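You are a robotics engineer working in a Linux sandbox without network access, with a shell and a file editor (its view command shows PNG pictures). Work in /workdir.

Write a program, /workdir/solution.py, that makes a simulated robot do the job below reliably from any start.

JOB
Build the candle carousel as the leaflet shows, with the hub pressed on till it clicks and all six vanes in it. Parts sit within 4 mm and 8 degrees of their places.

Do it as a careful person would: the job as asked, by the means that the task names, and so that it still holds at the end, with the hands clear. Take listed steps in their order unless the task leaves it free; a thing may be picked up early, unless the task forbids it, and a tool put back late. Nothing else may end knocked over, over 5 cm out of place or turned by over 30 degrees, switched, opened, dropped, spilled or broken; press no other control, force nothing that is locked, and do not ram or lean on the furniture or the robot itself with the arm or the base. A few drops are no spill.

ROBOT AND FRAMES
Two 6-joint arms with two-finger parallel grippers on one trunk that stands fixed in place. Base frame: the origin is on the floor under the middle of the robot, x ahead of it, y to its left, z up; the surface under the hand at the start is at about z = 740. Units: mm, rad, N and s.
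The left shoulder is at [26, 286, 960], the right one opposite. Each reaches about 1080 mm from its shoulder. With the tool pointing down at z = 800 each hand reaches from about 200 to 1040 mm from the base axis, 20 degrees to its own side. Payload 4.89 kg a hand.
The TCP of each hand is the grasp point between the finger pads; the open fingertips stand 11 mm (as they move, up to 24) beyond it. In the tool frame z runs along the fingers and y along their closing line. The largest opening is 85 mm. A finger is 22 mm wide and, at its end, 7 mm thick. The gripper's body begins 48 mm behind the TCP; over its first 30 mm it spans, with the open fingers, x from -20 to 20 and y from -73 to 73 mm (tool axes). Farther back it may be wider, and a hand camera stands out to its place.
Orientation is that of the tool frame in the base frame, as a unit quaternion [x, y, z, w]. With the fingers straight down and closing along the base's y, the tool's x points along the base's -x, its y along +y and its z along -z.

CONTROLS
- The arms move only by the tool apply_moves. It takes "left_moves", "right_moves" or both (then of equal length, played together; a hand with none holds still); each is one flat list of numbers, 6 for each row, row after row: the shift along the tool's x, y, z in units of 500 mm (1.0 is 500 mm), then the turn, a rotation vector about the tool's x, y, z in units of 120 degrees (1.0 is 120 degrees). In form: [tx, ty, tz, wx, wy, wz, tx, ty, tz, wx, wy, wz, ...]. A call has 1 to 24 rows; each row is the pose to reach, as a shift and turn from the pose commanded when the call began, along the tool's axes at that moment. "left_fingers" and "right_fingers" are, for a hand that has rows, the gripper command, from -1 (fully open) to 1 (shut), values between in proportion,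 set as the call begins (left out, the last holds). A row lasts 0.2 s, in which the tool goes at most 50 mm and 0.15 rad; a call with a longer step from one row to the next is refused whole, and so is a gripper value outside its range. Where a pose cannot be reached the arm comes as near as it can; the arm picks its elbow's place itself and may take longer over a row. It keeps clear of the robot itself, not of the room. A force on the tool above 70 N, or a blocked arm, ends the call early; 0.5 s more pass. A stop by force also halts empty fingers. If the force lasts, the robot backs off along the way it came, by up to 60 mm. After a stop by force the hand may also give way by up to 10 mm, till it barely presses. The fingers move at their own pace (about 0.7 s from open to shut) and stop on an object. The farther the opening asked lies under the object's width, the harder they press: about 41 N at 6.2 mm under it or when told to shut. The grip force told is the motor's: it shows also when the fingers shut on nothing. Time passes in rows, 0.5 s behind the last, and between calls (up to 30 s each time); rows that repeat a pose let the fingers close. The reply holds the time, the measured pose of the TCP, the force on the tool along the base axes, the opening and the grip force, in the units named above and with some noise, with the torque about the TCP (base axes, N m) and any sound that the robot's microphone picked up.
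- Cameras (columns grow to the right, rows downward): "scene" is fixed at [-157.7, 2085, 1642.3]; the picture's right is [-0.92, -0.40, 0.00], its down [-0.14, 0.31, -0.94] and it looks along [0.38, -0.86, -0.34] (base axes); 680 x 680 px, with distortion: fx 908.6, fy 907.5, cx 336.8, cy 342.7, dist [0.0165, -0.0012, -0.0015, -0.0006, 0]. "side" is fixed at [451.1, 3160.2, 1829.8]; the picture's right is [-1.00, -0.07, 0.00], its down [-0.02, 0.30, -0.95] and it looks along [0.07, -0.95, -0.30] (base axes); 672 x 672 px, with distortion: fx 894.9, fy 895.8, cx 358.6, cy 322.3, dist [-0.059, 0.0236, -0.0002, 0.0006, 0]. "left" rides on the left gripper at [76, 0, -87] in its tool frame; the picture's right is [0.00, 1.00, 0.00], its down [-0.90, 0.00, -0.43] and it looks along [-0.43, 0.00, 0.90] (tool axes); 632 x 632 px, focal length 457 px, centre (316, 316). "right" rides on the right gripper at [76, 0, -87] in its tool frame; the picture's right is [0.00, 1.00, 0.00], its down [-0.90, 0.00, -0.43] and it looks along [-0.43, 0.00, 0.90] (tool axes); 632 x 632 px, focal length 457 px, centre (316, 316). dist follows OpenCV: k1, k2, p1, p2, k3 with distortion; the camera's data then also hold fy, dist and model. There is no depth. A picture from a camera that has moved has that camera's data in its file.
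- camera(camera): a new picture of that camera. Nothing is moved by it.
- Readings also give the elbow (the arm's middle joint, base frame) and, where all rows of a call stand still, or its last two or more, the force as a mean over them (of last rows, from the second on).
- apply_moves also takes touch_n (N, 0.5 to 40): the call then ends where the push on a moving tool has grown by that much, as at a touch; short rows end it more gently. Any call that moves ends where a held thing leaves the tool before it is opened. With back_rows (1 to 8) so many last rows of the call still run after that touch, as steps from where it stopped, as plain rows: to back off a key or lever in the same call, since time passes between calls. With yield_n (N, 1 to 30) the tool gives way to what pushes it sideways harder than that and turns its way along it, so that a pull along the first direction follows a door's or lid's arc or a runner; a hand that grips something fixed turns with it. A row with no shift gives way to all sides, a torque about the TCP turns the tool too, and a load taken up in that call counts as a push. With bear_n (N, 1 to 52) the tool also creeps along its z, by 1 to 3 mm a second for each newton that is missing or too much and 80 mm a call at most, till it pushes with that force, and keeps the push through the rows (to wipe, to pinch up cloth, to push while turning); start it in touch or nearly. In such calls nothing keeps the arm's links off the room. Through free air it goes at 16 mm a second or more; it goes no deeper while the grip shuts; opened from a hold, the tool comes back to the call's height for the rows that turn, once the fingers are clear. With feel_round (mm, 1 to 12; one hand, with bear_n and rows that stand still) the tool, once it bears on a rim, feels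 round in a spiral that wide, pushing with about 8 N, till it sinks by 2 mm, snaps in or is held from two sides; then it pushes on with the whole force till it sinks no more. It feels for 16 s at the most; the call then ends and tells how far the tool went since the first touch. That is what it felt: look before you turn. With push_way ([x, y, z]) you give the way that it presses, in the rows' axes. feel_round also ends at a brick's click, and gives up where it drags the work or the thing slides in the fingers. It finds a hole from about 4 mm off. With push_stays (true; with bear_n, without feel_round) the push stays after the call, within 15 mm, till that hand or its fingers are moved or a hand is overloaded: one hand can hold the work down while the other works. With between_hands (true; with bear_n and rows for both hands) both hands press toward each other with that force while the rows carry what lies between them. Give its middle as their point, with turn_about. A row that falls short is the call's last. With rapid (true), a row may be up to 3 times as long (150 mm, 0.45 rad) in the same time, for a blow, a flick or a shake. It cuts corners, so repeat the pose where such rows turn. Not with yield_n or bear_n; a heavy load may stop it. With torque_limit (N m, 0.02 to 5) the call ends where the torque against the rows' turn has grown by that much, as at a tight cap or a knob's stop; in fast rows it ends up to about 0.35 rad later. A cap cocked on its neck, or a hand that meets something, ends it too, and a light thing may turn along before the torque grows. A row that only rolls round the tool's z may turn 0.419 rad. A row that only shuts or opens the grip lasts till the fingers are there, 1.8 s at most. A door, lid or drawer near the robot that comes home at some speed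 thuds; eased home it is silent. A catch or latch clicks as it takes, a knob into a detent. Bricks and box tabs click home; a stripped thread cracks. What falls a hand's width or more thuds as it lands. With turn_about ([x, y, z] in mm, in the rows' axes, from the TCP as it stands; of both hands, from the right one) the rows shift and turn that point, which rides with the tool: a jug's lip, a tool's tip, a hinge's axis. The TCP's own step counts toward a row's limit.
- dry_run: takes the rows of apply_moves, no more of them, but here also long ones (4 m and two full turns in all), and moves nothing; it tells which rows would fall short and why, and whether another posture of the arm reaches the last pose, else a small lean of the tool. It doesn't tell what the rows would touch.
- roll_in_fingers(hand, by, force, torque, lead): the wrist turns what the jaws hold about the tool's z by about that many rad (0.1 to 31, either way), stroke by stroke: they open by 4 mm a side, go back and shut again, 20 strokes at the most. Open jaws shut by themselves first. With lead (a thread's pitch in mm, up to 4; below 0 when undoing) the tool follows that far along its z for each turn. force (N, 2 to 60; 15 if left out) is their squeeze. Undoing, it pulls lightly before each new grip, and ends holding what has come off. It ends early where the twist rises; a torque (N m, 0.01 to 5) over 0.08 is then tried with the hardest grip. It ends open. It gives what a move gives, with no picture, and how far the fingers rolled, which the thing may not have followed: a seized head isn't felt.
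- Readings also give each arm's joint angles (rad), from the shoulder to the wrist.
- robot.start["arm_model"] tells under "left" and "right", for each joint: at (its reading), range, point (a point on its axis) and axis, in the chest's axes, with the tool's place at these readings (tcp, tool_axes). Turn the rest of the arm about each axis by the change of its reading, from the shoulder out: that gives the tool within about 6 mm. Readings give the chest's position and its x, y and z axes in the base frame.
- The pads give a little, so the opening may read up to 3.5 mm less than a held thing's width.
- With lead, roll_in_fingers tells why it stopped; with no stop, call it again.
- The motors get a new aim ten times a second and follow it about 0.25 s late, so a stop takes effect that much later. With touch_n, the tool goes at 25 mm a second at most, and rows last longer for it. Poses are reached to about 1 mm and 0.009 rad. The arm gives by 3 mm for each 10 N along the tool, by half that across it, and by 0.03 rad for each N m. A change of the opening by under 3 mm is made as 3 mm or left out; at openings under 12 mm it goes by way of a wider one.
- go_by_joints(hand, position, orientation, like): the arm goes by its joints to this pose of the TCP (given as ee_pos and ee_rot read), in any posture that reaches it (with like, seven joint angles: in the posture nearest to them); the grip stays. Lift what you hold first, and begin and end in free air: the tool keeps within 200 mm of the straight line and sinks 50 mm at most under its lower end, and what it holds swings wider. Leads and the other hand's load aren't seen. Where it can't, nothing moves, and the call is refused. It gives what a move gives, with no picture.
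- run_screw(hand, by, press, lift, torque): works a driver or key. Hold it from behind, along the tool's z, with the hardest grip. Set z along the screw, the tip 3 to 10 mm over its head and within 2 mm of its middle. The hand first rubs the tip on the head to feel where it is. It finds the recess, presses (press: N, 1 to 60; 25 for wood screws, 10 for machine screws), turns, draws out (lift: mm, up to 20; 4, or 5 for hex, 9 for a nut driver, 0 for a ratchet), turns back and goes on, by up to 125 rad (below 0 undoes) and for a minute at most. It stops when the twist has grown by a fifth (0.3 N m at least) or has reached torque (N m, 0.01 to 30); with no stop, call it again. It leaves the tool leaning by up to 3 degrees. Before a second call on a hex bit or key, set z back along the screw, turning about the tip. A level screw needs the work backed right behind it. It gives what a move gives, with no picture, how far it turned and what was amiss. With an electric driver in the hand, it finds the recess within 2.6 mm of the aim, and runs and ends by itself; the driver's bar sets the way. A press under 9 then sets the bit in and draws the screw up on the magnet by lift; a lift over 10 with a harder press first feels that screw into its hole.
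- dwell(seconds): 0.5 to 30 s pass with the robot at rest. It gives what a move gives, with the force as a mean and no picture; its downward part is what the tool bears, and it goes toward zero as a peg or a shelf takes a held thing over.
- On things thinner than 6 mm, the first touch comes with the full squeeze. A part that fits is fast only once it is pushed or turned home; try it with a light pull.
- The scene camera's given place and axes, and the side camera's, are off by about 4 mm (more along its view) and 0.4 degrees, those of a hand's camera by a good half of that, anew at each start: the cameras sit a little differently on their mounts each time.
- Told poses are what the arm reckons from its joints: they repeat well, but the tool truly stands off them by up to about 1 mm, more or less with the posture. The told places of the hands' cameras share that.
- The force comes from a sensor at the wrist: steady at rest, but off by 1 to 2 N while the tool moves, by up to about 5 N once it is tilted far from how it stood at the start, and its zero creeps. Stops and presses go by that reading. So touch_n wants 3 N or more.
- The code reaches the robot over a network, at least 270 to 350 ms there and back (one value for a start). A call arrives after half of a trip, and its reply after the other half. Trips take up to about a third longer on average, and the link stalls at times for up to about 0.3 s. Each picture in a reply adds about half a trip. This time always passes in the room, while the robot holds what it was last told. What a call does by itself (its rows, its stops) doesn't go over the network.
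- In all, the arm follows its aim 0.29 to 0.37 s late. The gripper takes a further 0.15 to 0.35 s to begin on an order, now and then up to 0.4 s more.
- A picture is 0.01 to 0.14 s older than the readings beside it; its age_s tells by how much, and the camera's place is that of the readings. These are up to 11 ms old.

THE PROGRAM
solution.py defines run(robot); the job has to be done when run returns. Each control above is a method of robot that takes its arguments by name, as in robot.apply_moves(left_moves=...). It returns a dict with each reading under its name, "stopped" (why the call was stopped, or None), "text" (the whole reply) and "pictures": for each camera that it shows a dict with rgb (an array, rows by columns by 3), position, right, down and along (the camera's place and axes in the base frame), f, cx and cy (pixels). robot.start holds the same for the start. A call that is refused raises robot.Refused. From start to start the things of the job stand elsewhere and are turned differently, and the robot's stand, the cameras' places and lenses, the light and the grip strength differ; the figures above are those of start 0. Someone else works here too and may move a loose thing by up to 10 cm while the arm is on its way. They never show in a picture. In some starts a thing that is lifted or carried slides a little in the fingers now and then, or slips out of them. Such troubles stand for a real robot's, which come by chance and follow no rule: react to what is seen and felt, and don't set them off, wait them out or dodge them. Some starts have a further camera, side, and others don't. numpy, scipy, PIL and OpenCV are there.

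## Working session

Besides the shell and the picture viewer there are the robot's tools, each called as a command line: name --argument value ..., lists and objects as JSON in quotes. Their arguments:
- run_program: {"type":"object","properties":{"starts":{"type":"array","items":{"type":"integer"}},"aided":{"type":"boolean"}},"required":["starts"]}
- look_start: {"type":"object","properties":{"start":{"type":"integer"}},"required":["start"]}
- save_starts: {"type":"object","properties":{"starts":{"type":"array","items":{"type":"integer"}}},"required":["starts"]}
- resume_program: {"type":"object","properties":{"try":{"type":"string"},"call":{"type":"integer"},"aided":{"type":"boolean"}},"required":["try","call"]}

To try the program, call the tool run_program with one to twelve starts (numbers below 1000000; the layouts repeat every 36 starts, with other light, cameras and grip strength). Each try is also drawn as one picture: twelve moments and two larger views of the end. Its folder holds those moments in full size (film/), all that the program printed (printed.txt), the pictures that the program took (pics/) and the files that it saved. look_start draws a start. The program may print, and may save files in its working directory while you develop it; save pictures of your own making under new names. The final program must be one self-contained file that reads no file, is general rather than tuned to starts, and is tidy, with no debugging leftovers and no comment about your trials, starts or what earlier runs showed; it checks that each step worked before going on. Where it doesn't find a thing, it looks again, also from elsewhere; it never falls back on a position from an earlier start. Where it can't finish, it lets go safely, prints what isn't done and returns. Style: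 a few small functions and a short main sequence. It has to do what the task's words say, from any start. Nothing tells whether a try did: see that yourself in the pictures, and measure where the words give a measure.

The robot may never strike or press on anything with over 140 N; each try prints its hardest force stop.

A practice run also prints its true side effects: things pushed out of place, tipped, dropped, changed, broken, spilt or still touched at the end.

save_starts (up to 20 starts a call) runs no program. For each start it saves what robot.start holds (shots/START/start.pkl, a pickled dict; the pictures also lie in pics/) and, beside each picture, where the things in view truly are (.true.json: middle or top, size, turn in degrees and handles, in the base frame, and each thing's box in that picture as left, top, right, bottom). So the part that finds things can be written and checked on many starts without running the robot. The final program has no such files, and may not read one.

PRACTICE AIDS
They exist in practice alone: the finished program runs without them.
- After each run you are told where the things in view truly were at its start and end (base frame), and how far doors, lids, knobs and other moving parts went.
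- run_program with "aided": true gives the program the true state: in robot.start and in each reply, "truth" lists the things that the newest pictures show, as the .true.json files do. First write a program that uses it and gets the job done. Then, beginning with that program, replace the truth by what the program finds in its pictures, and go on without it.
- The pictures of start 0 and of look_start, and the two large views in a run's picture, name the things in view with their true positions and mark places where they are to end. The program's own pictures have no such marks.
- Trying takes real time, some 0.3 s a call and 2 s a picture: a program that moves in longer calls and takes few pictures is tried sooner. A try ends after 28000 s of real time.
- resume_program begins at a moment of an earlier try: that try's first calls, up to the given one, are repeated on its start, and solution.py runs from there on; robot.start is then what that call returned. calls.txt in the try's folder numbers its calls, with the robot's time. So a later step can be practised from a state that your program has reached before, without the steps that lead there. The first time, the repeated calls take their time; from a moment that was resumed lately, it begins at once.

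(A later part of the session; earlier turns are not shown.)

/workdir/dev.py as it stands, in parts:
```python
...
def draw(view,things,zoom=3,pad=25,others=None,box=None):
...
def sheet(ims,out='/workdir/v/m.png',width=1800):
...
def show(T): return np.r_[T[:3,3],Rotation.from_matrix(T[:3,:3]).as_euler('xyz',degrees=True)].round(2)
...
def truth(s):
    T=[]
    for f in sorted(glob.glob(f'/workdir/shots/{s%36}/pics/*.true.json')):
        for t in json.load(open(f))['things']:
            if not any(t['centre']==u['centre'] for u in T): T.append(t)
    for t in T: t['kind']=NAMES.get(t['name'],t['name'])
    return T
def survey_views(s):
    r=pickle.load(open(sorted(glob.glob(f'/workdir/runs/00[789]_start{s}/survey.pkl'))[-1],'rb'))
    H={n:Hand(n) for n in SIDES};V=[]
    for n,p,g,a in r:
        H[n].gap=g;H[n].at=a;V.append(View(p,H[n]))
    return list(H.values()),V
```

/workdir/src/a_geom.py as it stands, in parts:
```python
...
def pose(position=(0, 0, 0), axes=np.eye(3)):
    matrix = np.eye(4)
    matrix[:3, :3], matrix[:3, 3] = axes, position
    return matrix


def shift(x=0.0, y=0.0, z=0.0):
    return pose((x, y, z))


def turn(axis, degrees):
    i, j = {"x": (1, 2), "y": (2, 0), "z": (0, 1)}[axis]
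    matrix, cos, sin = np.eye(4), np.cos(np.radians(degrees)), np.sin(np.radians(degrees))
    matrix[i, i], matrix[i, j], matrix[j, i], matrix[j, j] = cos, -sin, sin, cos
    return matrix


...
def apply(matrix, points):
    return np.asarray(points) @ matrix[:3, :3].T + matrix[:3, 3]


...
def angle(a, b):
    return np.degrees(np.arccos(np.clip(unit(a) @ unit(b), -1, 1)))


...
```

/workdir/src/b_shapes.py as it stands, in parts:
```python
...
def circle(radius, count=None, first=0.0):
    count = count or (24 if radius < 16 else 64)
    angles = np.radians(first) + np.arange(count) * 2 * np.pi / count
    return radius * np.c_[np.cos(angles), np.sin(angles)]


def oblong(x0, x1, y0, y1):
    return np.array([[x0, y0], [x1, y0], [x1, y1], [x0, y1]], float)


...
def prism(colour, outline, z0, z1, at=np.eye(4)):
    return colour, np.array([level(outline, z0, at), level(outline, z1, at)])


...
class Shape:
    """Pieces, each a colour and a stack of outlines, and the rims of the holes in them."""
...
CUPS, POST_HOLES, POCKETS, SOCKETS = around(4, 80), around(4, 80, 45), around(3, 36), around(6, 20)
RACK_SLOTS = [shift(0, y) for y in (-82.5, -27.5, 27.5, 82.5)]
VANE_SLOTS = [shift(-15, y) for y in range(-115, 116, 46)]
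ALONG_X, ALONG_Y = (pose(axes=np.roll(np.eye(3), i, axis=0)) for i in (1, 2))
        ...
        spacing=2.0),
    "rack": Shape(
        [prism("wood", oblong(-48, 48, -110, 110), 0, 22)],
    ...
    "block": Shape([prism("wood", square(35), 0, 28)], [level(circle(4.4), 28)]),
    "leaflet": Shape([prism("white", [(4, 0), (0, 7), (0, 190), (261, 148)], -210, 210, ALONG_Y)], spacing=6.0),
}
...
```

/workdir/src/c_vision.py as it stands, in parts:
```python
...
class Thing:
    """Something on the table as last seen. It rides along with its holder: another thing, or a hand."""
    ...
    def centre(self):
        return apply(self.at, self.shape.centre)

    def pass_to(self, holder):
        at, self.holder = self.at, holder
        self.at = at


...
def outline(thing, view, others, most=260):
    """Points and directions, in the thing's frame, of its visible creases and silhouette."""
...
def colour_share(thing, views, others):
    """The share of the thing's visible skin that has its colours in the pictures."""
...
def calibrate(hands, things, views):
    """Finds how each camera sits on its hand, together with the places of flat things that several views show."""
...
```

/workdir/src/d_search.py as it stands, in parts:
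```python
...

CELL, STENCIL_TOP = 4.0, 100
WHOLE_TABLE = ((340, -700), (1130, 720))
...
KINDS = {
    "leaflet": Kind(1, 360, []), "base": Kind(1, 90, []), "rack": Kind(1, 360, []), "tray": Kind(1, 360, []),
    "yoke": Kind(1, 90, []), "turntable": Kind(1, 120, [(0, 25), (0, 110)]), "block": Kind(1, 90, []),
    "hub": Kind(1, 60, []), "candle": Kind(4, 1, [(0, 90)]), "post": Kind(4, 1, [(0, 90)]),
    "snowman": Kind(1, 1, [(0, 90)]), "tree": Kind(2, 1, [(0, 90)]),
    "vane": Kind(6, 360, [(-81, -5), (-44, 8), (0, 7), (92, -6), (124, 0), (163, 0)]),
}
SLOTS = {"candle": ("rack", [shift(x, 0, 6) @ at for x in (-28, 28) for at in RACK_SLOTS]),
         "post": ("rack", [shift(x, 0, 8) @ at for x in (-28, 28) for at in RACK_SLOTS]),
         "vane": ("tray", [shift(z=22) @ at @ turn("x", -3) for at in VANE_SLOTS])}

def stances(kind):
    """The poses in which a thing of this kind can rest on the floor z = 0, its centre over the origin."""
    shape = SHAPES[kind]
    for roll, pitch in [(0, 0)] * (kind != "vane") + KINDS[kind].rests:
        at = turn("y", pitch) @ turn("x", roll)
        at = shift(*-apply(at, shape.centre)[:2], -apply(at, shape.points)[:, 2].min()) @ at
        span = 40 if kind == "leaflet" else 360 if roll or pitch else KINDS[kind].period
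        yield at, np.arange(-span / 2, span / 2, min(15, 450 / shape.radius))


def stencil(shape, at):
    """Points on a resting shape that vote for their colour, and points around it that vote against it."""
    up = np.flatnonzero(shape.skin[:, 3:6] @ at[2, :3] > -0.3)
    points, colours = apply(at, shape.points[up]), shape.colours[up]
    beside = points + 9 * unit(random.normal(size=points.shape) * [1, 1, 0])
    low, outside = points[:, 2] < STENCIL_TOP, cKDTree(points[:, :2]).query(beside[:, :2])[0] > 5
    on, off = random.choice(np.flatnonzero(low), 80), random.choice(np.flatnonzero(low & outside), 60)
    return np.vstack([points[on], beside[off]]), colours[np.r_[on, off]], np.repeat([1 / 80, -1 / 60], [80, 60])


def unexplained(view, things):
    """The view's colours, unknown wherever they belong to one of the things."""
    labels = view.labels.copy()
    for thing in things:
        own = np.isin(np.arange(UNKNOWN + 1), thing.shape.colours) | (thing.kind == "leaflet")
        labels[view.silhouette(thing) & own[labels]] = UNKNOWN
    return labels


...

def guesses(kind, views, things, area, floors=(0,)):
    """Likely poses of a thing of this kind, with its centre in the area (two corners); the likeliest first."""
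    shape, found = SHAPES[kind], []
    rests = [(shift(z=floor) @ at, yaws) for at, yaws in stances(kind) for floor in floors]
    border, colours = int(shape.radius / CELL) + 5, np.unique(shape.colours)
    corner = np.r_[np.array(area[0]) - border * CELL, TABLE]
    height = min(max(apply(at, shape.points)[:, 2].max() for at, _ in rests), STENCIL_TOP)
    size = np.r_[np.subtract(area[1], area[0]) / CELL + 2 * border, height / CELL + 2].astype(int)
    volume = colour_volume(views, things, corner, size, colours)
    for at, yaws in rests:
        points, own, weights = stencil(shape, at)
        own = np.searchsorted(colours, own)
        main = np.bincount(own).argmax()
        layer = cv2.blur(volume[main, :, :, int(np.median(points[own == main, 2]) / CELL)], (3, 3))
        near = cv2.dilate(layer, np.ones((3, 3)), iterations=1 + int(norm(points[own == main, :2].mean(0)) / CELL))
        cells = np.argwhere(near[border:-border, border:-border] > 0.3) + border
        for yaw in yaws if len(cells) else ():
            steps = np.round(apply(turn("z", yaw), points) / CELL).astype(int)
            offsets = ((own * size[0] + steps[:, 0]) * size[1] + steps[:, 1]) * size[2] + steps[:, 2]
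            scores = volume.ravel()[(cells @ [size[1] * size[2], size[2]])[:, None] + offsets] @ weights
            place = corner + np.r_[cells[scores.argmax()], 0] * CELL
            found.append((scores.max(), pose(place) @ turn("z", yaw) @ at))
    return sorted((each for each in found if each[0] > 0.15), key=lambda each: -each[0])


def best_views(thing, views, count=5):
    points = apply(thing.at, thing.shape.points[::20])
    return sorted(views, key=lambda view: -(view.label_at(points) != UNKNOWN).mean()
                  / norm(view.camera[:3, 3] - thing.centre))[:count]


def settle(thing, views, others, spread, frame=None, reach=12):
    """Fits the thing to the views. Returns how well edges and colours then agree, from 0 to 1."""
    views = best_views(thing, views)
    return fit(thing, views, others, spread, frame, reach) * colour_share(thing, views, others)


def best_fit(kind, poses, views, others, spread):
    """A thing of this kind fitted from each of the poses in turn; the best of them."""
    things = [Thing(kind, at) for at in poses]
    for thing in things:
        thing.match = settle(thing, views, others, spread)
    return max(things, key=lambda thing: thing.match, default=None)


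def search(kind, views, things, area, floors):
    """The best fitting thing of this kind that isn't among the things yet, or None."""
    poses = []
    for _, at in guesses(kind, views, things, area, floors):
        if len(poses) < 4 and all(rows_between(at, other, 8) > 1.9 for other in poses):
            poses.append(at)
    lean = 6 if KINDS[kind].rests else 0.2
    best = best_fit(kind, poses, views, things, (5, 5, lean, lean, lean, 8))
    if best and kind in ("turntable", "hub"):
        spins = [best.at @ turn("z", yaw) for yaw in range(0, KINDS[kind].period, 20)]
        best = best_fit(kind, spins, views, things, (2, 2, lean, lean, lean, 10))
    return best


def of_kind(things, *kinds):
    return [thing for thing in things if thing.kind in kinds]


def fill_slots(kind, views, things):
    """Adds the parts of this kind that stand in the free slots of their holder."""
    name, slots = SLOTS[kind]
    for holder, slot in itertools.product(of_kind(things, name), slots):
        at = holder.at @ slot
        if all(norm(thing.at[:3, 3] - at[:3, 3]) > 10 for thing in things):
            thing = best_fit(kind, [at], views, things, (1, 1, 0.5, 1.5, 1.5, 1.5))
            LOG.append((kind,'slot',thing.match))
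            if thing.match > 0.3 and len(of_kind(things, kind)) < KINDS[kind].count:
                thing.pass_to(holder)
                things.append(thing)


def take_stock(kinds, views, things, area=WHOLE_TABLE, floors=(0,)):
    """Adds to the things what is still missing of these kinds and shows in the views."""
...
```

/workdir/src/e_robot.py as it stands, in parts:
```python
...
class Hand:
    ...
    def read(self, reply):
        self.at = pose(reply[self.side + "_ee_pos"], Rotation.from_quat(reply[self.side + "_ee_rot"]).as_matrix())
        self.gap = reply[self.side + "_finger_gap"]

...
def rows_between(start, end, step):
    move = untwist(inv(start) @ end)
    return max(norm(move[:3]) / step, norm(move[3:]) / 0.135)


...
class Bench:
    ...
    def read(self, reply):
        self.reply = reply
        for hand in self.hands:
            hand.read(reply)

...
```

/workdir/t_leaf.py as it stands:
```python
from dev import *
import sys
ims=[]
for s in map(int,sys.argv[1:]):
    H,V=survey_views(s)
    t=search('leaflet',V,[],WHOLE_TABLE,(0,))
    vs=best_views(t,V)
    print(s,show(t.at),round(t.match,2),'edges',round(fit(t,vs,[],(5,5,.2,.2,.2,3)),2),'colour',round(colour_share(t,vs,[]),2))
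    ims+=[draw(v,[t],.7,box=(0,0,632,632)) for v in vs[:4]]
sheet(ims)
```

View /workdir/v/m.png

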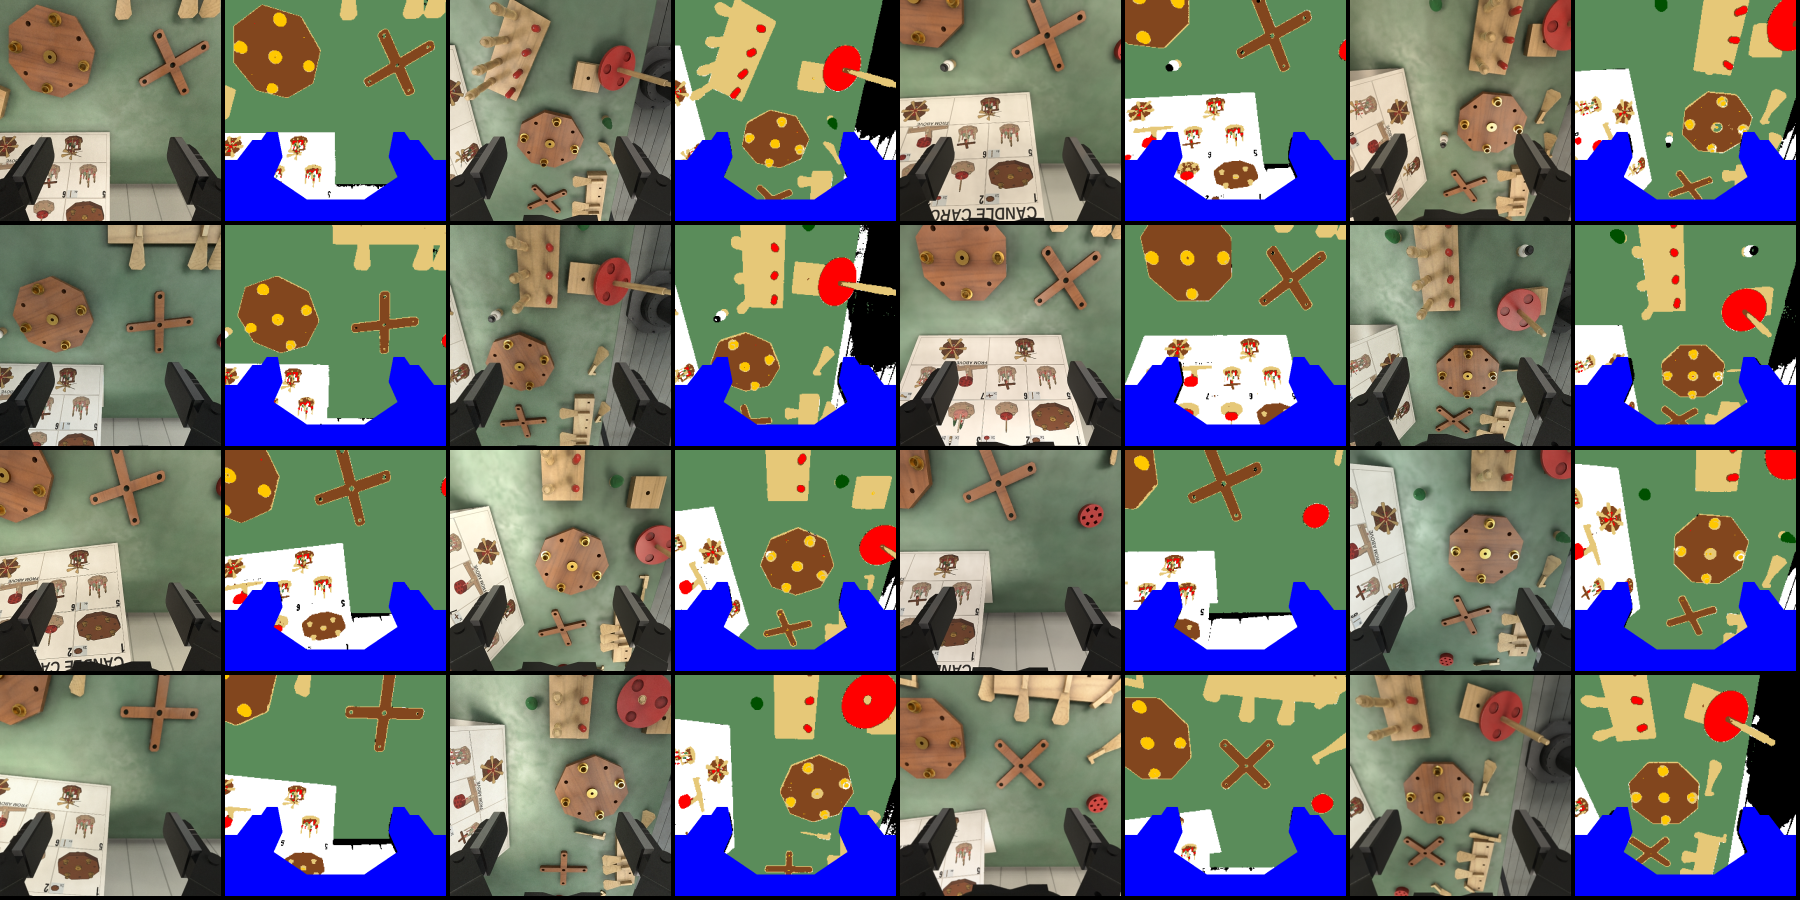

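```bash
cd /workdir && python3 - <<'E'
import re
p='src/b_shapes.py';s=open(p).read()
s=s.replace('''    "leaflet": Shape([prism("white", [(4, 0), (0, 7), (0, 190), (261, 148)], -210, 210, ALONG_Y)], spacing=6.0),''','''    "leaflet": Shape([prism("white", oblong(4, 301, -210, 210), -1, 0, turn("y", -60))], spacing=6.0),''')
open(p,'w').write(s)
p='src/d_search.py';s=open(p).read()
a=s.index('def stencil');b=s.index('def unexplained')
s=s[:a]+'''def some(rows, count):
    return rows[np.linspace(0, len(rows) - 1, count).astype(int)]


def stencil(shape, at):
    """Points on a resting shape that vote for their colour, and points around it that vote against it."""
    points = np.c_[apply(at, shape.points), shape.colours][shape.skin[:, 3:6] @ at[2, :3] > -0.3]
    low = points[points[:, 2] < STENCIL_TOP]
    beside = np.vstack([some(low, 400) + [x, y, 0, 0] for x, y in circle(9, 12)])
    beside = beside[cKDTree(points[:, :2]).query(beside[:, :2])[0] > 5]
    votes = np.vstack([some(low, 90), some(beside, 60)])
    return votes[:, :3], votes[:, 3].astype(int), np.repeat([1 / 90, -1 / 60], [90, 60])


'''+s[b:]
a=s.index('        for yaw in yaws if len(cells)');b=s.index('def best_views')
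s=s[:a]+'''        steps = np.array([apply(turn("z", yaw), points) / CELL for yaw in yaws]).round().astype(int)
        offsets = ((own * size[0] + steps[..., 0]) * size[1] + steps[..., 1]) * size[2] + steps[..., 2]
        starts = cells @ [size[1] * size[2], size[2]]
        scores = np.array([volume.ravel()[starts[:, None] + each] @ weights for each in offsets])
        while scores.max(initial=0) > 0.15:
            i, j = np.unravel_index(scores.argmax(), scores.shape)
            found.append((scores[i, j], pose(corner + np.r_[cells[j], 0] * CELL) @ turn("z", yaws[i]) @ at))
            scores[np.ix_(abs((yaws - yaws[i] + 180) % 360 - 180) < 50, norm(cells - cells[j], axis=1) < 8)] = 0
    return [at for _, at in sorted(found, key=lambda each: -each[0])]


'''+s[b:]
s=s.replace('''    poses = []
    for _, at in guesses(kind, views, things, area, floors):
        if len(poses) < 4 and all(rows_between(at, other, 8) > 1.9 for other in poses):
            poses.append(at)
    lean = 6 if KINDS[kind].rests else 0.2
    best = best_fit(kind, poses, views, things, (5, 5, lean, lean, lean, 8))
''','''    lean = 6 if KINDS[kind].rests else 0.2
    best = best_fit(kind, guesses(kind, views, things, area, floors)[:5], views, things, (5, 5, lean, lean, lean, 8))
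''')
s=s.replace("floors=(0,)):\n    \"\"\"Likely","floors):\n    \"\"\"Likely")
open(p,'w').write(s)
E
python3 t_leaf.py 0 13 20 5 6 7 25 30 | head -20
```

```text
0 [ 340.07 -465.95  736.99    0.01   -0.03   -0.12] 0.08 edges 0.1 colour 0.73
13 [ 346.46 -255.69  736.95   -0.07   -0.05   -1.76] 0.02 edges 0.1 colour 0.2
20 [343.26 130.57 737.33   0.07   0.17  -0.29] 0.08 edges 0.16 colour 0.65
5 [ 342.49 -189.79  736.83    0.09   -0.14   -3.69] 0.04 edges 0.11 colour 0.46
6 [ 352.26 -174.78  737.     -0.05   -0.01   -0.79] 0.01 edges 0.07 colour 0.18
7 [ 349.25 -286.16  737.15    0.05    0.07    0.03] 0.04 edges 0.21 colour 0.2
25 [ 351.97 -201.15  737.     -0.18   -0.01   -1.06] 0.01 edges 0.08 colour 0.19
30 [ 989.73 -149.04  737.01    0.04   -0.01   -5.19] 0.09 edges 0.13 colour 0.72
```

```bash
cd /workdir && sed -i 's/oblong(4, 301, -210, 210), -1, 0, turn/oblong(0, 297, -210, 210), -8, 0, turn/' src/b_shapes.py && sed -i 's/\[\],WHOLE_TABLE/[],((850,-400),(1130,400))/' t_leaf.py && python3 t_leaf.py 0 13 30
```

```text
0 [984.11 -71.91 743.99   0.02  -0.01  -0.38] 0.29 edges 0.59 colour 0.62
13 [858.62   3.76 744.31   0.07   0.1    2.93] 0.36 edges 0.49 colour 0.73
30 [1027.96 -176.29  744.01    0.06   -0.      8.36] 0.26 edges 0.37 colour 0.68
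```

View /workdir/v/m.png

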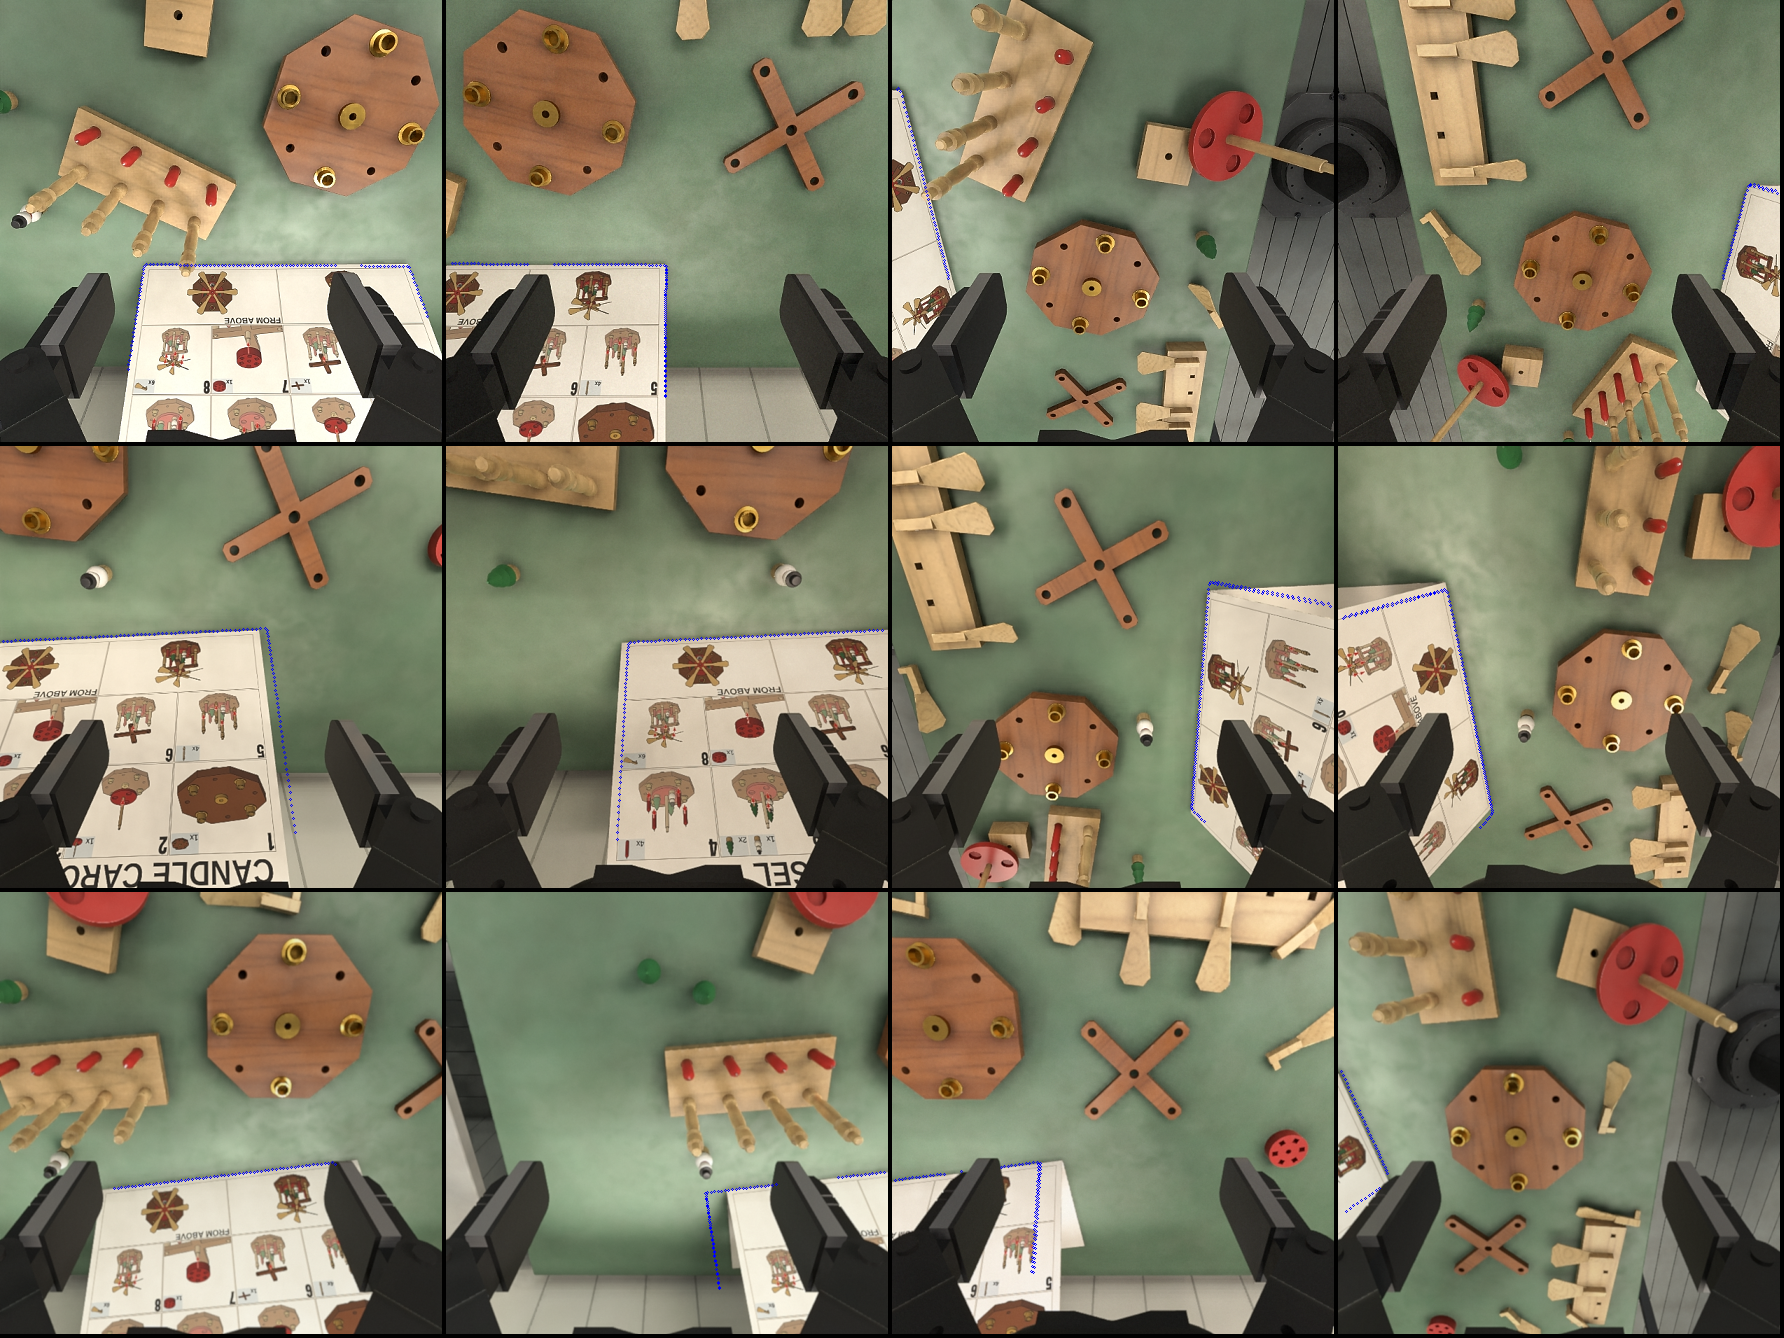

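```bash
cd /workdir && python3 - <<'E'
p='src/d_search.py';s=open(p).read()
a=s.index('def best_fit');
s=s[:a]+'''def best_fit(kind, poses, views, others, spread):
    """A thing of this kind fitted from each of the poses in turn; the best of them."""
    things = [Thing(kind, at) for at in poses]
    for thing in things:
        thing.match = settle(thing, views, others, spread, reach=max(12, 2.4 * spread[0]))
    return max(things, key=lambda thing: thing.match, default=None)


def search(kind, views, things, area):
    """The best fitting thing of this kind that isn't among the things yet, or None."""
    slack, lean = max(5, SHAPES[kind].radius / 14), 6 if KINDS[kind].rests else 0.2
    best = best_fit(kind, guesses(kind, views, things, area)[:5], views, things, (slack, slack, lean, lean, lean, 8))
    if best and kind in ("turntable", "hub"):
        spins = [best.at @ turn("z", yaw) for yaw in range(0, KINDS[kind].period, 20)]
        best = best_fit(kind, spins, views, things, (2, 2, lean, lean, lean, 10))
    return best


def of_kind(things, *kinds):
    return [thing for thing in things if thing.kind in kinds]


def fill_slots(kind, views, things):
    """Adds the parts of this kind that stand in the free slots of their holder."""
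    name, slots = SLOTS[kind]
    for holder, slot in itertools.product(of_kind(things, name), slots):
        at = holder.at @ slot
        if all(norm(thing.at[:3, 3] - at[:3, 3]) > 10 for thing in things):
            thing = best_fit(kind, [at], views, things, (1, 1, 0.5, 1.5, 1.5, 1.5))
            LOG.append((kind,'slot',thing.match))
            if thing.match > FOUND and len(of_kind(things, kind)) < KINDS[kind].count:
                thing.pass_to(holder)
                things.append(thing)


def take_stock(kinds, views, things, area=WHOLE_TABLE, least=FOUND):
    """Adds to the things what is still missing of these kinds and shows in the views."""
    for kind in kinds:
        if kind in SLOTS:
            fill_slots(kind, views, things)
        while len(of_kind(things, kind)) < KINDS[kind].count:
            thing = search(kind, views, things, area)
            LOG.append((kind,'search',thing.match if thing else 0))
            if thing is None or thing.match < least:
                break
            things.append(thing)


LOG=[]
'''
s=s.replace('def guesses(kind, views, things, area, floors):','def guesses(kind, views, things, area):')
s=s.replace('for floor in floors]','for floor in KINDS[kind].floors]')
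a=s.index('CELL, STENCIL_TOP');b=s.index('SLOTS = ')
s=s[:a]+'''CELL, STENCIL_TOP, FOUND = 4.0, 100, 0.3
WHOLE_TABLE, FAR_SIDE = ((340, -700), (1130, 720)), ((850, -400), (1150, 400))
# How many there are, the turn after which one looks the same, the roll and pitch in which it can rest if it is
# not upright, and the heights over the table at which it can rest.
Kind = collections.namedtuple("Kind", "count period rests floors", defaults=[(), (0,)])
LYING = [(0, 90)]
KINDS = {
    "leaflet": Kind(1, 360), "base": Kind(1, 90), "rack": Kind(1, 360), "tray": Kind(1, 360), "yoke": Kind(1, 90),
    "turntable": Kind(1, 120, [(0, 25), (0, 110)], (0, 8)), "block": Kind(1, 90), "hub": Kind(1, 60),
    "candle": Kind(4, 1, LYING), "post": Kind(4, 1, LYING), "snowman": Kind(1, 1, LYING), "tree": Kind(2, 1, LYING),
    "vane": Kind(6, 360, [(-81, -5), (-44, 8), (0, 7), (92, -6), (124, 0), (163, 0)], (0, 11)),
}
'''+s[b:]
s=s.replace('[(0, 0)] * (kind != "vane") + KINDS[kind].rests','[(0, 0)] * (kind != "vane") + list(KINDS[kind].rests)')
open(p,'w').write(s)
E
cat > t_find.py <<'E'
from dev import *
import sys
def tid(t,T):
    c=[u for u in T if u['kind']==t.kind]
    if not c: return None
    u=min(c,key=lambda u:norm(u['centre']-t.centre));d=t.centre-u['centre']
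    return (round(norm(d),1),round(angle(t.at[:3,2],UP)-u['tilt'])) if norm(d)<30 or t.kind!='vane' else None
def one(s,false=False):
    H,V=survey_views(s);T=truth(s);things=[];t0=time.time();LOG.clear()
    take_stock(['leaflet'],V,things,FAR_SIDE,0.1)
    take_stock(list(KINDS)[1:5],V,things,least=0.15);pre=[round(t.match,2) for t in things]
    m=calibrate(H,of_kind(things,'base','rack','tray','yoke'),V)
    take_stock(list(KINDS)[1:],V,things);t1=time.time()-t0
    lo={k:min(t.match for t in of_kind(things,k)) for k in KINDS if of_kind(things,k)}
    print(f'== {s} {t1:.0f}s n={len(things)} cal {m:.2f}',' '.join(f'{k[:3]}{q*100:.0f}' for k,q in lo.items()),*[f'{t.kind[:3]}!{tid(t,T)}' for t in things if tid(t,T) and (tid(t,T)[0]>2.5 or abs(tid(t,T)[1])>3)],
      'odd',[tuple(show(t.at)[2:5].round(0).tolist()) for t in of_kind(things,'vane') if not t.holder and abs(show(t.at)[3]+81)>4],'rej',[(k[:3],w[:2],round(float(q),2)) for k,w,q in LOG if 0.12<q<0.3 and k in list(KINDS)[5:]],flush=True)
    if false:
        print('   false',[(k[:3],round(float(t.match),2),t.centre[:2].round().tolist()) for k in list(KINDS)[1:] for t in [search(k,V,things,WHOLE_TABLE)] if t and t.match>0.12])
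    pickle.dump([(t.kind,t.at,t.holder.kind if t.holder else None) for t in things],open(f'v/layout{s}.pkl','wb'))
    return H,V,things
if __name__=='__main__':
    for s in sys.argv[1:]: H,V,things=one(int(s))
    sheet([draw(v,things,.95,box=(0,0,632,632)) for v in V[:3]+V[7:10]],width=1830)
E
export OMP_NUM_THREADS=1 OPENBLAS_NUM_THREADS=1; (python3 t_find.py $(seq 0 17) > v/a.txt 2>&1 &) ; python3 t_find.py $(seq 18 35) > v/b.txt 2>&1; sleep 15; cat v/a.txt v/b.txt
```

```text
== 0 18s n=25 cal 0.76 lea41 bas53 rac40 tra54 yok60 tur77 blo76 hub70 can76 pos52 sno55 tre58 van67 odd [] rej []
== 1 20s n=25 cal 0.73 lea45 bas43 rac45 tra39 yok47 tur81 blo79 hub76 can78 pos58 sno58 tre56 van67 odd [] rej []
== 2 19s n=24 cal 0.76 lea38 bas52 rac39 tra56 yok53 tur77 hub71 can78 pos55 sno57 tre53 van72 odd [] rej []
== 3 18s n=25 cal 0.73 lea34 bas40 rac37 tra26 yok47 tur81 blo80 hub68 can82 pos53 sno61 tre65 van63 odd [] rej []
== 4 20s n=25 cal 0.74 lea48 bas49 rac39 tra53 yok50 tur76 blo69 hub61 can71 pos56 sno60 tre59 van61 odd [] rej []
== 5 20s n=24 cal 0.75 lea47 bas45 rac40 tra56 yok49 tur83 hub67 can76 pos60 sno59 tre64 van67 odd [(756.0, 4.0, 5.0)] rej [('blo', 'se', 0.22)]
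== 6 20s n=25 cal 0.78 lea47 bas47 rac46 tra58 yok56 tur83 blo75 hub71 can78 pos50 sno59 tre59 van64 odd [(741.0, -102.0, -11.0)] rej []
== 7 22s n=24 cal 0.76 lea41 bas47 rac46 tra44 yok40 tur81 hub65 can70 pos48 sno54 tre54 van65 odd [] rej []
== 8 22s n=25 cal 0.70 lea35 bas42 rac37 tra49 yok50 tur75 blo82 hub60 can72 pos49 sno55 tre52 van66 odd [] rej []
== 9 20s n=25 cal 0.75 lea47 bas41 rac44 tra42 yok51 tur75 blo77 hub78 can71 pos43 sno60 tre52 van66 van!(np.float64(8.9), 17) odd [(747.0, 98.0, -5.0)] rej []
== 10 17s n=25 cal 0.73 lea33 bas45 rac46 tra43 yok48 tur78 blo81 hub75 can80 pos61 sno61 tre64 van67 odd [] rej []
== 11 20s n=25 cal 0.72 lea42 bas41 rac41 tra47 yok40 tur72 blo78 hub51 can68 pos38 sno50 tre51 van66 van!(np.float64(2.6), -1) odd [] rej []
== 12 19s n=24 cal 0.73 lea31 bas44 rac35 tra54 yok46 tur79 hub78 can77 pos54 sno57 tre53 van68 odd [] rej []
== 13 18s n=25 cal 0.73 lea39 bas43 rac35 tra44 yok47 tur78 blo74 hub68 can73 pos48 sno54 tre56 van68 odd [] rej []
== 14 27s n=24 cal 0.74 lea43 bas35 rac57 tra32 yok38 tur81 blo72 can77 pos50 sno58 tre60 van66 sno!(np.float64(2.6), 0) odd [(755.0, -30.0, -3.0), (762.0, -4.0, -1.0), (762.0, -5.0, -1.0), (761.0, -5.0, -1.0)] rej []
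== 15 20s n=25 cal 0.75 lea41 bas48 rac44 tra57 yok54 tur82 blo84 hub74 can79 pos52 sno56 tre63 van69 odd [] rej []
== 16 17s n=25 cal 0.73 lea34 bas44 rac39 tra50 yok38 tur79 blo79 hub69 can66 pos45 sno53 tre55 van63 odd [] rej []
== 17 18s n=25 cal 0.75 lea33 bas42 rac49 tra36 yok42 tur79 blo83 hub61 can81 pos49 sno59 tre59 van69 odd [] rej []
== 18 19s n=24 cal 0.73 lea31 bas39 rac42 tra56 yok54 tur78 hub67 can75 pos55 sno64 tre56 van65 odd [] rej []
== 19 18s n=25 cal 0.72 lea49 bas53 rac49 tra50 yok45 tur82 blo82 hub71 can78 pos54 sno55 tre59 van60 odd [] rej []
== 20 18s n=25 cal 0.72 lea41 bas49 rac45 tra49 yok61 tur78 blo75 hub71 can74 pos52 sno56 tre54 van65 odd [] rej []
== 21 21s n=25 cal 0.74 lea48 bas45 rac62 tra40 yok43 tur80 blo76 hub66 can76 pos53 sno61 tre54 van59 odd [] rej []
== 22 21s n=25 cal 0.73 lea45 bas35 rac36 tra31 yok39 tur77 blo80 hub64 can72 pos52 sno57 tre51 van63 bas!(np.float64(2.7), 0) can!(np.float64(2.7), 0) can!(np.float64(2.8), 0) can!(np.float64(2.7), 0) pos!(np.float64(3.2), 0) pos!(np.float64(2.6), 0) pos!(np.float64(3.2), 0) sno!(np.float64(3.0), 0) odd [] rej []
== 23 21s n=25 cal 0.74 lea41 bas53 rac42 tra52 yok60 tur78 blo81 hub78 can79 pos58 sno56 tre53 van67 odd [] rej []
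== 24 19s n=25 cal 0.72 lea32 bas40 rac37 tra32 yok53 tur76 blo73 hub66 can70 pos47 sno54 tre57 van63 odd [] rej []
== 25 26s n=22 cal 0.75 lea37 bas39 rac50 tra23 yok35 tur81 blo55 hub66 can77 pos54 tre54 van62 odd [(761.0, -5.0, -1.0)] rej [('van', 'sl', 0.12)]
== 26 21s n=25 cal 0.72 lea37 bas51 rac44 tra38 yok45 tur78 blo78 hub63 can73 pos58 sno57 tre57 van67 odd [(747.0, -86.0, -5.0)] rej []
== 27 25s n=25 cal 0.71 lea47 bas52 rac56 tra44 yok49 tur73 blo69 hub58 can75 pos41 sno50 tre53 van63 sno!(np.float64(2.7), 1) odd [] rej []
== 28 19s n=25 cal 0.70 lea35 bas41 rac49 tra41 yok38 tur75 blo78 hub48 can67 pos42 sno49 tre48 van66 odd [] rej []
== 29 16s n=24 cal 0.73 lea30 bas38 rac40 tra36 yok43 tur80 hub74 can73 pos44 sno57 tre57 van65 odd [] rej []
== 30 20s n=25 cal 0.68 lea40 bas36 rac31 tra54 yok53 tur73 blo71 hub69 can65 pos50 sno45 tre47 van61 tur!(np.float64(2.8), 0) odd [(750.0, -59.0, 3.0), (761.0, -5.0, -0.0)] rej []
== 31 19s n=25 cal 0.67 lea39 bas49 rac42 tra39 yok51 tur76 blo73 hub68 can77 pos53 sno53 tre57 van60 pos!(np.float64(2.6), 0) odd [] rej []
== 32 23s n=25 cal 0.77 lea42 bas51 rac52 tra38 yok44 tur84 blo83 hub68 can79 pos48 sno64 tre56 van70 sno!(np.float64(2.6), 0) odd [] rej []
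== 33 23s n=24 cal 0.76 lea35 bas54 rac56 tra54 yok46 tur75 hub70 can69 pos48 sno58 tre47 van63 sno!(np.float64(2.7), 0) odd [] rej []
== 34 16s n=25 cal 0.68 lea36 bas44 rac48 tra44 yok39 tur70 blo71 hub63 can68 pos51 sno53 tre52 van60 odd [(748.0, 100.0, -5.0)] rej []
== 35 18s n=25 cal 0.78 lea42 bas47 rac32 tra42 yok56 tur79 blo76 hub74 can78 pos55 sno49 tre56 van64 odd [] rej []
```

```bash
cd /workdir && cat > t_show.py <<'E'
from dev import *
import sys
def load(s):
    things=[Thing(k,a) for k,a,h in pickle.load(open(f'/workdir/v/layout{s}.pkl','rb'))]
    return things
if __name__=='__main__':
  ims=[]
  for a in sys.argv[1:]:
    s,*vs=map(int,a.split(':'))
    H,V=survey_views(s);things=load(s)
    calibrate(H,of_kind(load(s),'base','rack','tray','yoke'),V)
    ims+=[draw(V[i],things,.93,box=(0,0,632,632)) for i in vs]
  sheet(ims,width=1800)
E
python3 t_show.py 14:2:4:10 25:0:2:3
```

```text
(no output)
```

View /workdir/v/m.png

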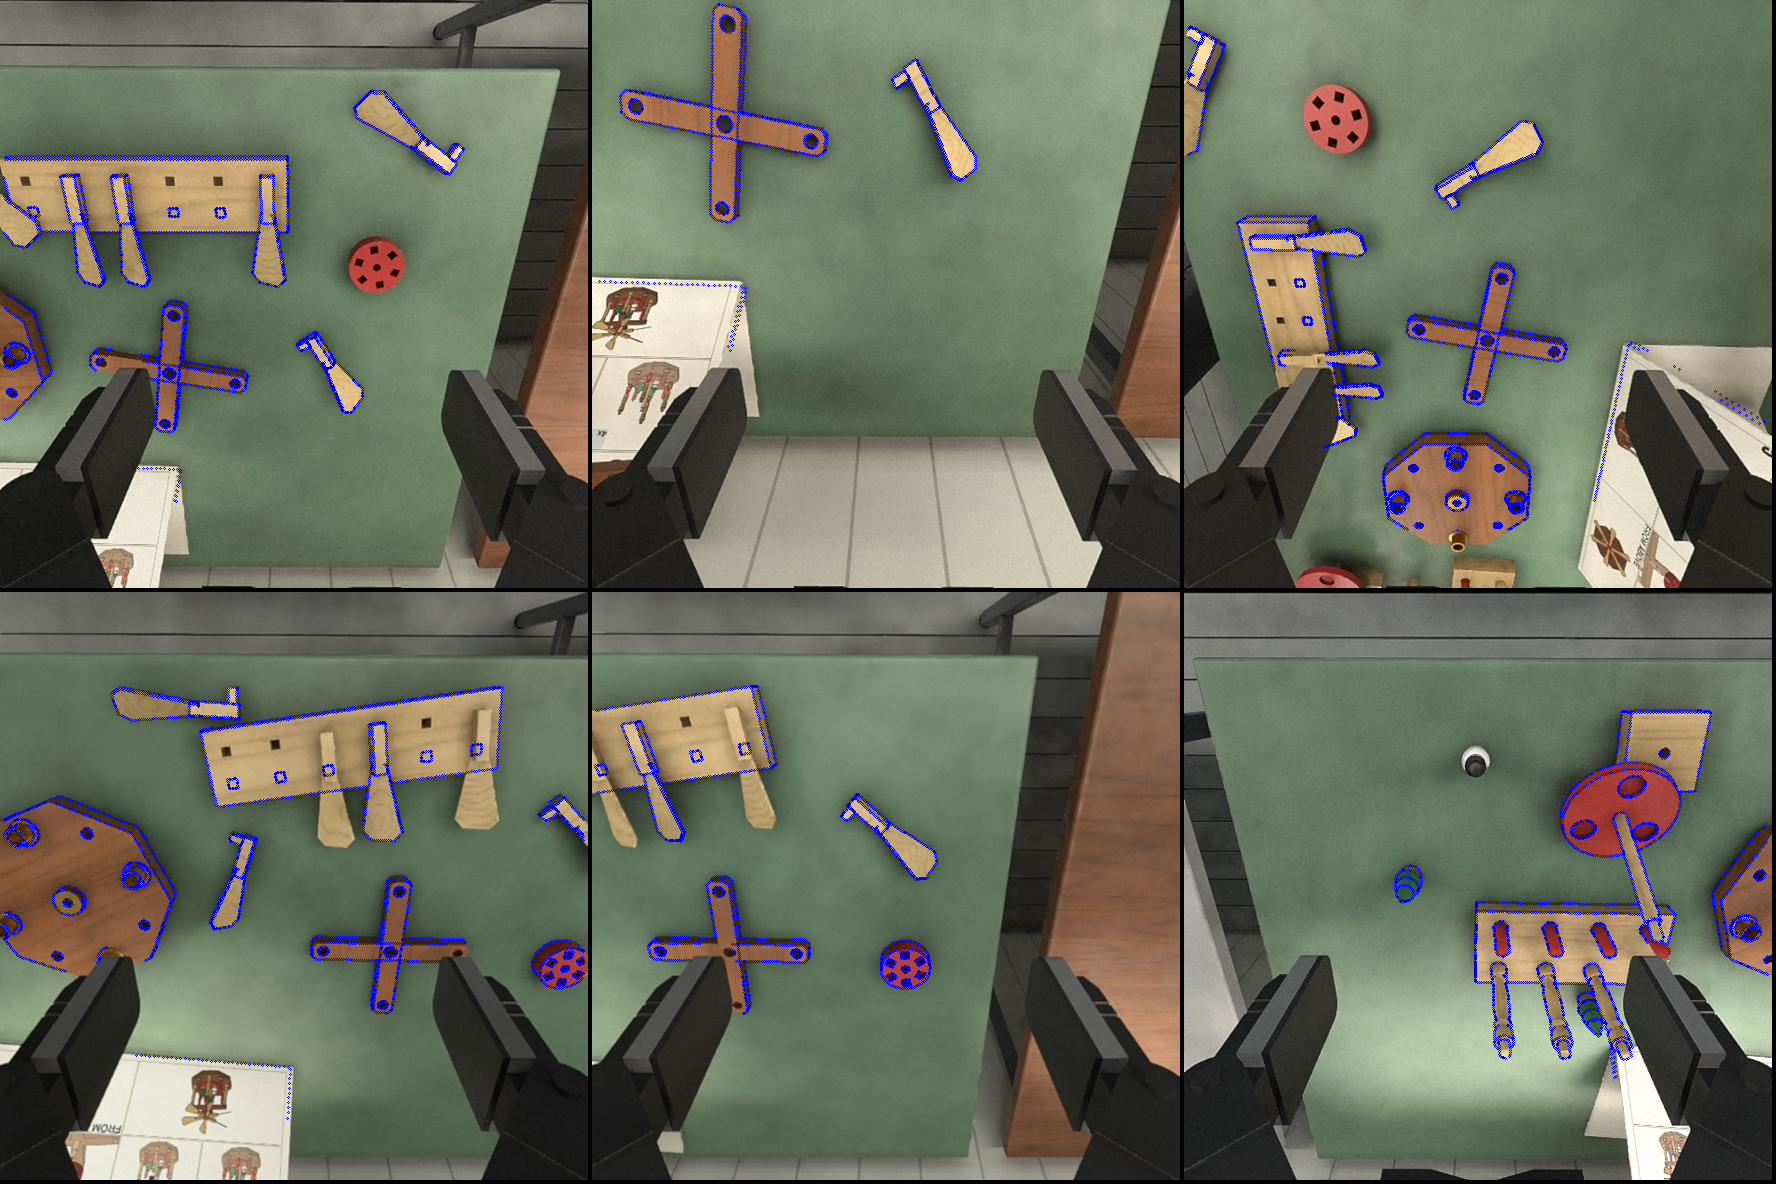

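```bash
cd /workdir && python3 - <<'E'
p='src/b_shapes.py';s=open(p).read()
a=s.index('    "rack": Shape(');b=s.index('    "block"')
s=s[:a]+'''    "rack": Shape([prism("wood", oblong(-48, 48, -110, 110), 0, 22)]),
    "tray": Shape([prism("wood", oblong(-35, 35, -135, 135), 0, 22)]),
'''+s[b:]
s=s.replace('''RACK_SLOTS = [shift(0, y) for y in (-82.5, -27.5, 27.5, 82.5)]
VANE_SLOTS = [shift(-15, y) for y in range(-115, 116, 46)]''','''RACK_SLOTS = [shift(x, y) for x in (-28, 28) for y in (-82.5, -27.5, 27.5, 82.5)]
TRAY_SLOTS = [turn("z", yaw) @ shift(-15, y) for yaw in (0, 180) for y in range(-115, 116, 46)]''')
open(p,'w').write(s)
p='src/d_search.py';s=open(p).read()
a=s.index('SLOTS = {');b=s.index('def stances')
s=s[:a]+'''SLOTS = {"candle": ("rack", [shift(z=6) @ at for at in RACK_SLOTS]),
         "post": ("rack", [shift(z=8) @ at for at in RACK_SLOTS]),
         "vane": ("tray", [shift(z=22) @ at @ turn("x", -3) for at in TRAY_SLOTS])}


'''+s[b:]
s=s.replace('"rack": Kind(1, 360), "tray": Kind(1, 360)','"rack": Kind(1, 180), "tray": Kind(1, 180)')
open(p,'w').write(s)
E
cat > t_dbg.py <<'E'
from t_show import *
for s,k in ((14,'hub'),(25,'snowman')):
    H,V=survey_views(s);things=load(s)
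    calibrate(H,of_kind(load(s),'base','rack','tray','yoke'),V)
    G=guesses(k,V,things,WHOLE_TABLE)
    print(len(G))
    for g in G[:12]: print(show(g), round(best_fit(k,[g],V,things,(5,5,1,1,1,8)).match,2))
E
python3 t_dbg.py
```

```text
1
[588.02 536.   740.     0.     0.    -0.38] 0.0
246
[ 384.71 -456.33  752.65  -84.07   90.      0.  ] 0.07
[ 398.08  109.    752.65 -123.68   90.      0.  ] 0.06
[ 995.15  130.73  752.65 -163.29   90.      0.  ] 0.1
[ 398.08 -419.    752.65 -123.68   90.      0.  ] 0.08
[ 488.   -452.07  740.      0.      0.     -0.5 ] 0.57
[374.01 291.94 752.65 100.78  90.     0.  ] 0.06
[ 971.62 -256.51  752.65  166.8    90.      0.  ] 0.09
[341.75 523.87 752.65  21.56  90.     0.  ] 0.12
[ 387.44  553.58  752.65 -110.48   90.      0.  ] 0.1
[923.83 144.65 752.65   8.35  90.     0.  ] 0.14
[368.71 395.67 752.65 -84.07  90.     0.  ] 0.06
[384.71 139.67 752.65 -84.07  90.     0.  ] 0.05<sys>:0: UserWarning: Gimbal lock detected. Setting third angle to zero since it is not possible to uniquely determine all angles.
```

```bash
cd /workdir && python3 - <<'E'
p='src/d_search.py';s=open(p).read()
s=s.replace('''        while scores.max(initial=0) > 0.15:
''','''        for _ in range(3 * scores.any()):
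''').replace('''    return [at for _, at in sorted(found, key=lambda each: -each[0])]''','''    return [at for score, at in sorted(found, key=lambda each: -each[0]) if score > 0.15]''').replace("area)[:5], views","area)[:6], views")
open(p,'w').write(s)
E
cat > t_dbg.py <<'E'
from t_show import *
for s,k in ((14,'hub'),):
    H,V=survey_views(s);things=load(s)
    calibrate(H,of_kind(load(s),'base','rack','tray','yoke'),V)
    G=guesses(k,V,things,WHOLE_TABLE)
    t=Thing(k,G[0]);vs=best_views(t,V)
    print(colour_share(t,vs,things),[len(outline(t,v,things)[0]) for v in vs]);print(fit(t,vs,things,(5,5,.2,.2,.2,8)),show(t.at),colour_share(t,vs,things))
    sheet([draw(v,[t],5,others=things) for v in vs]+[ (v.labels*30)[:,:,None].repeat(3,2)[::2,::2] for v in vs])
E
python3 t_dbg.py
```

```text
0.0 [260, 260, 0, 0, 0]
0.8816544814455209 [586.76 536.82 739.93  -0.01   0.    13.37] 0.0
```

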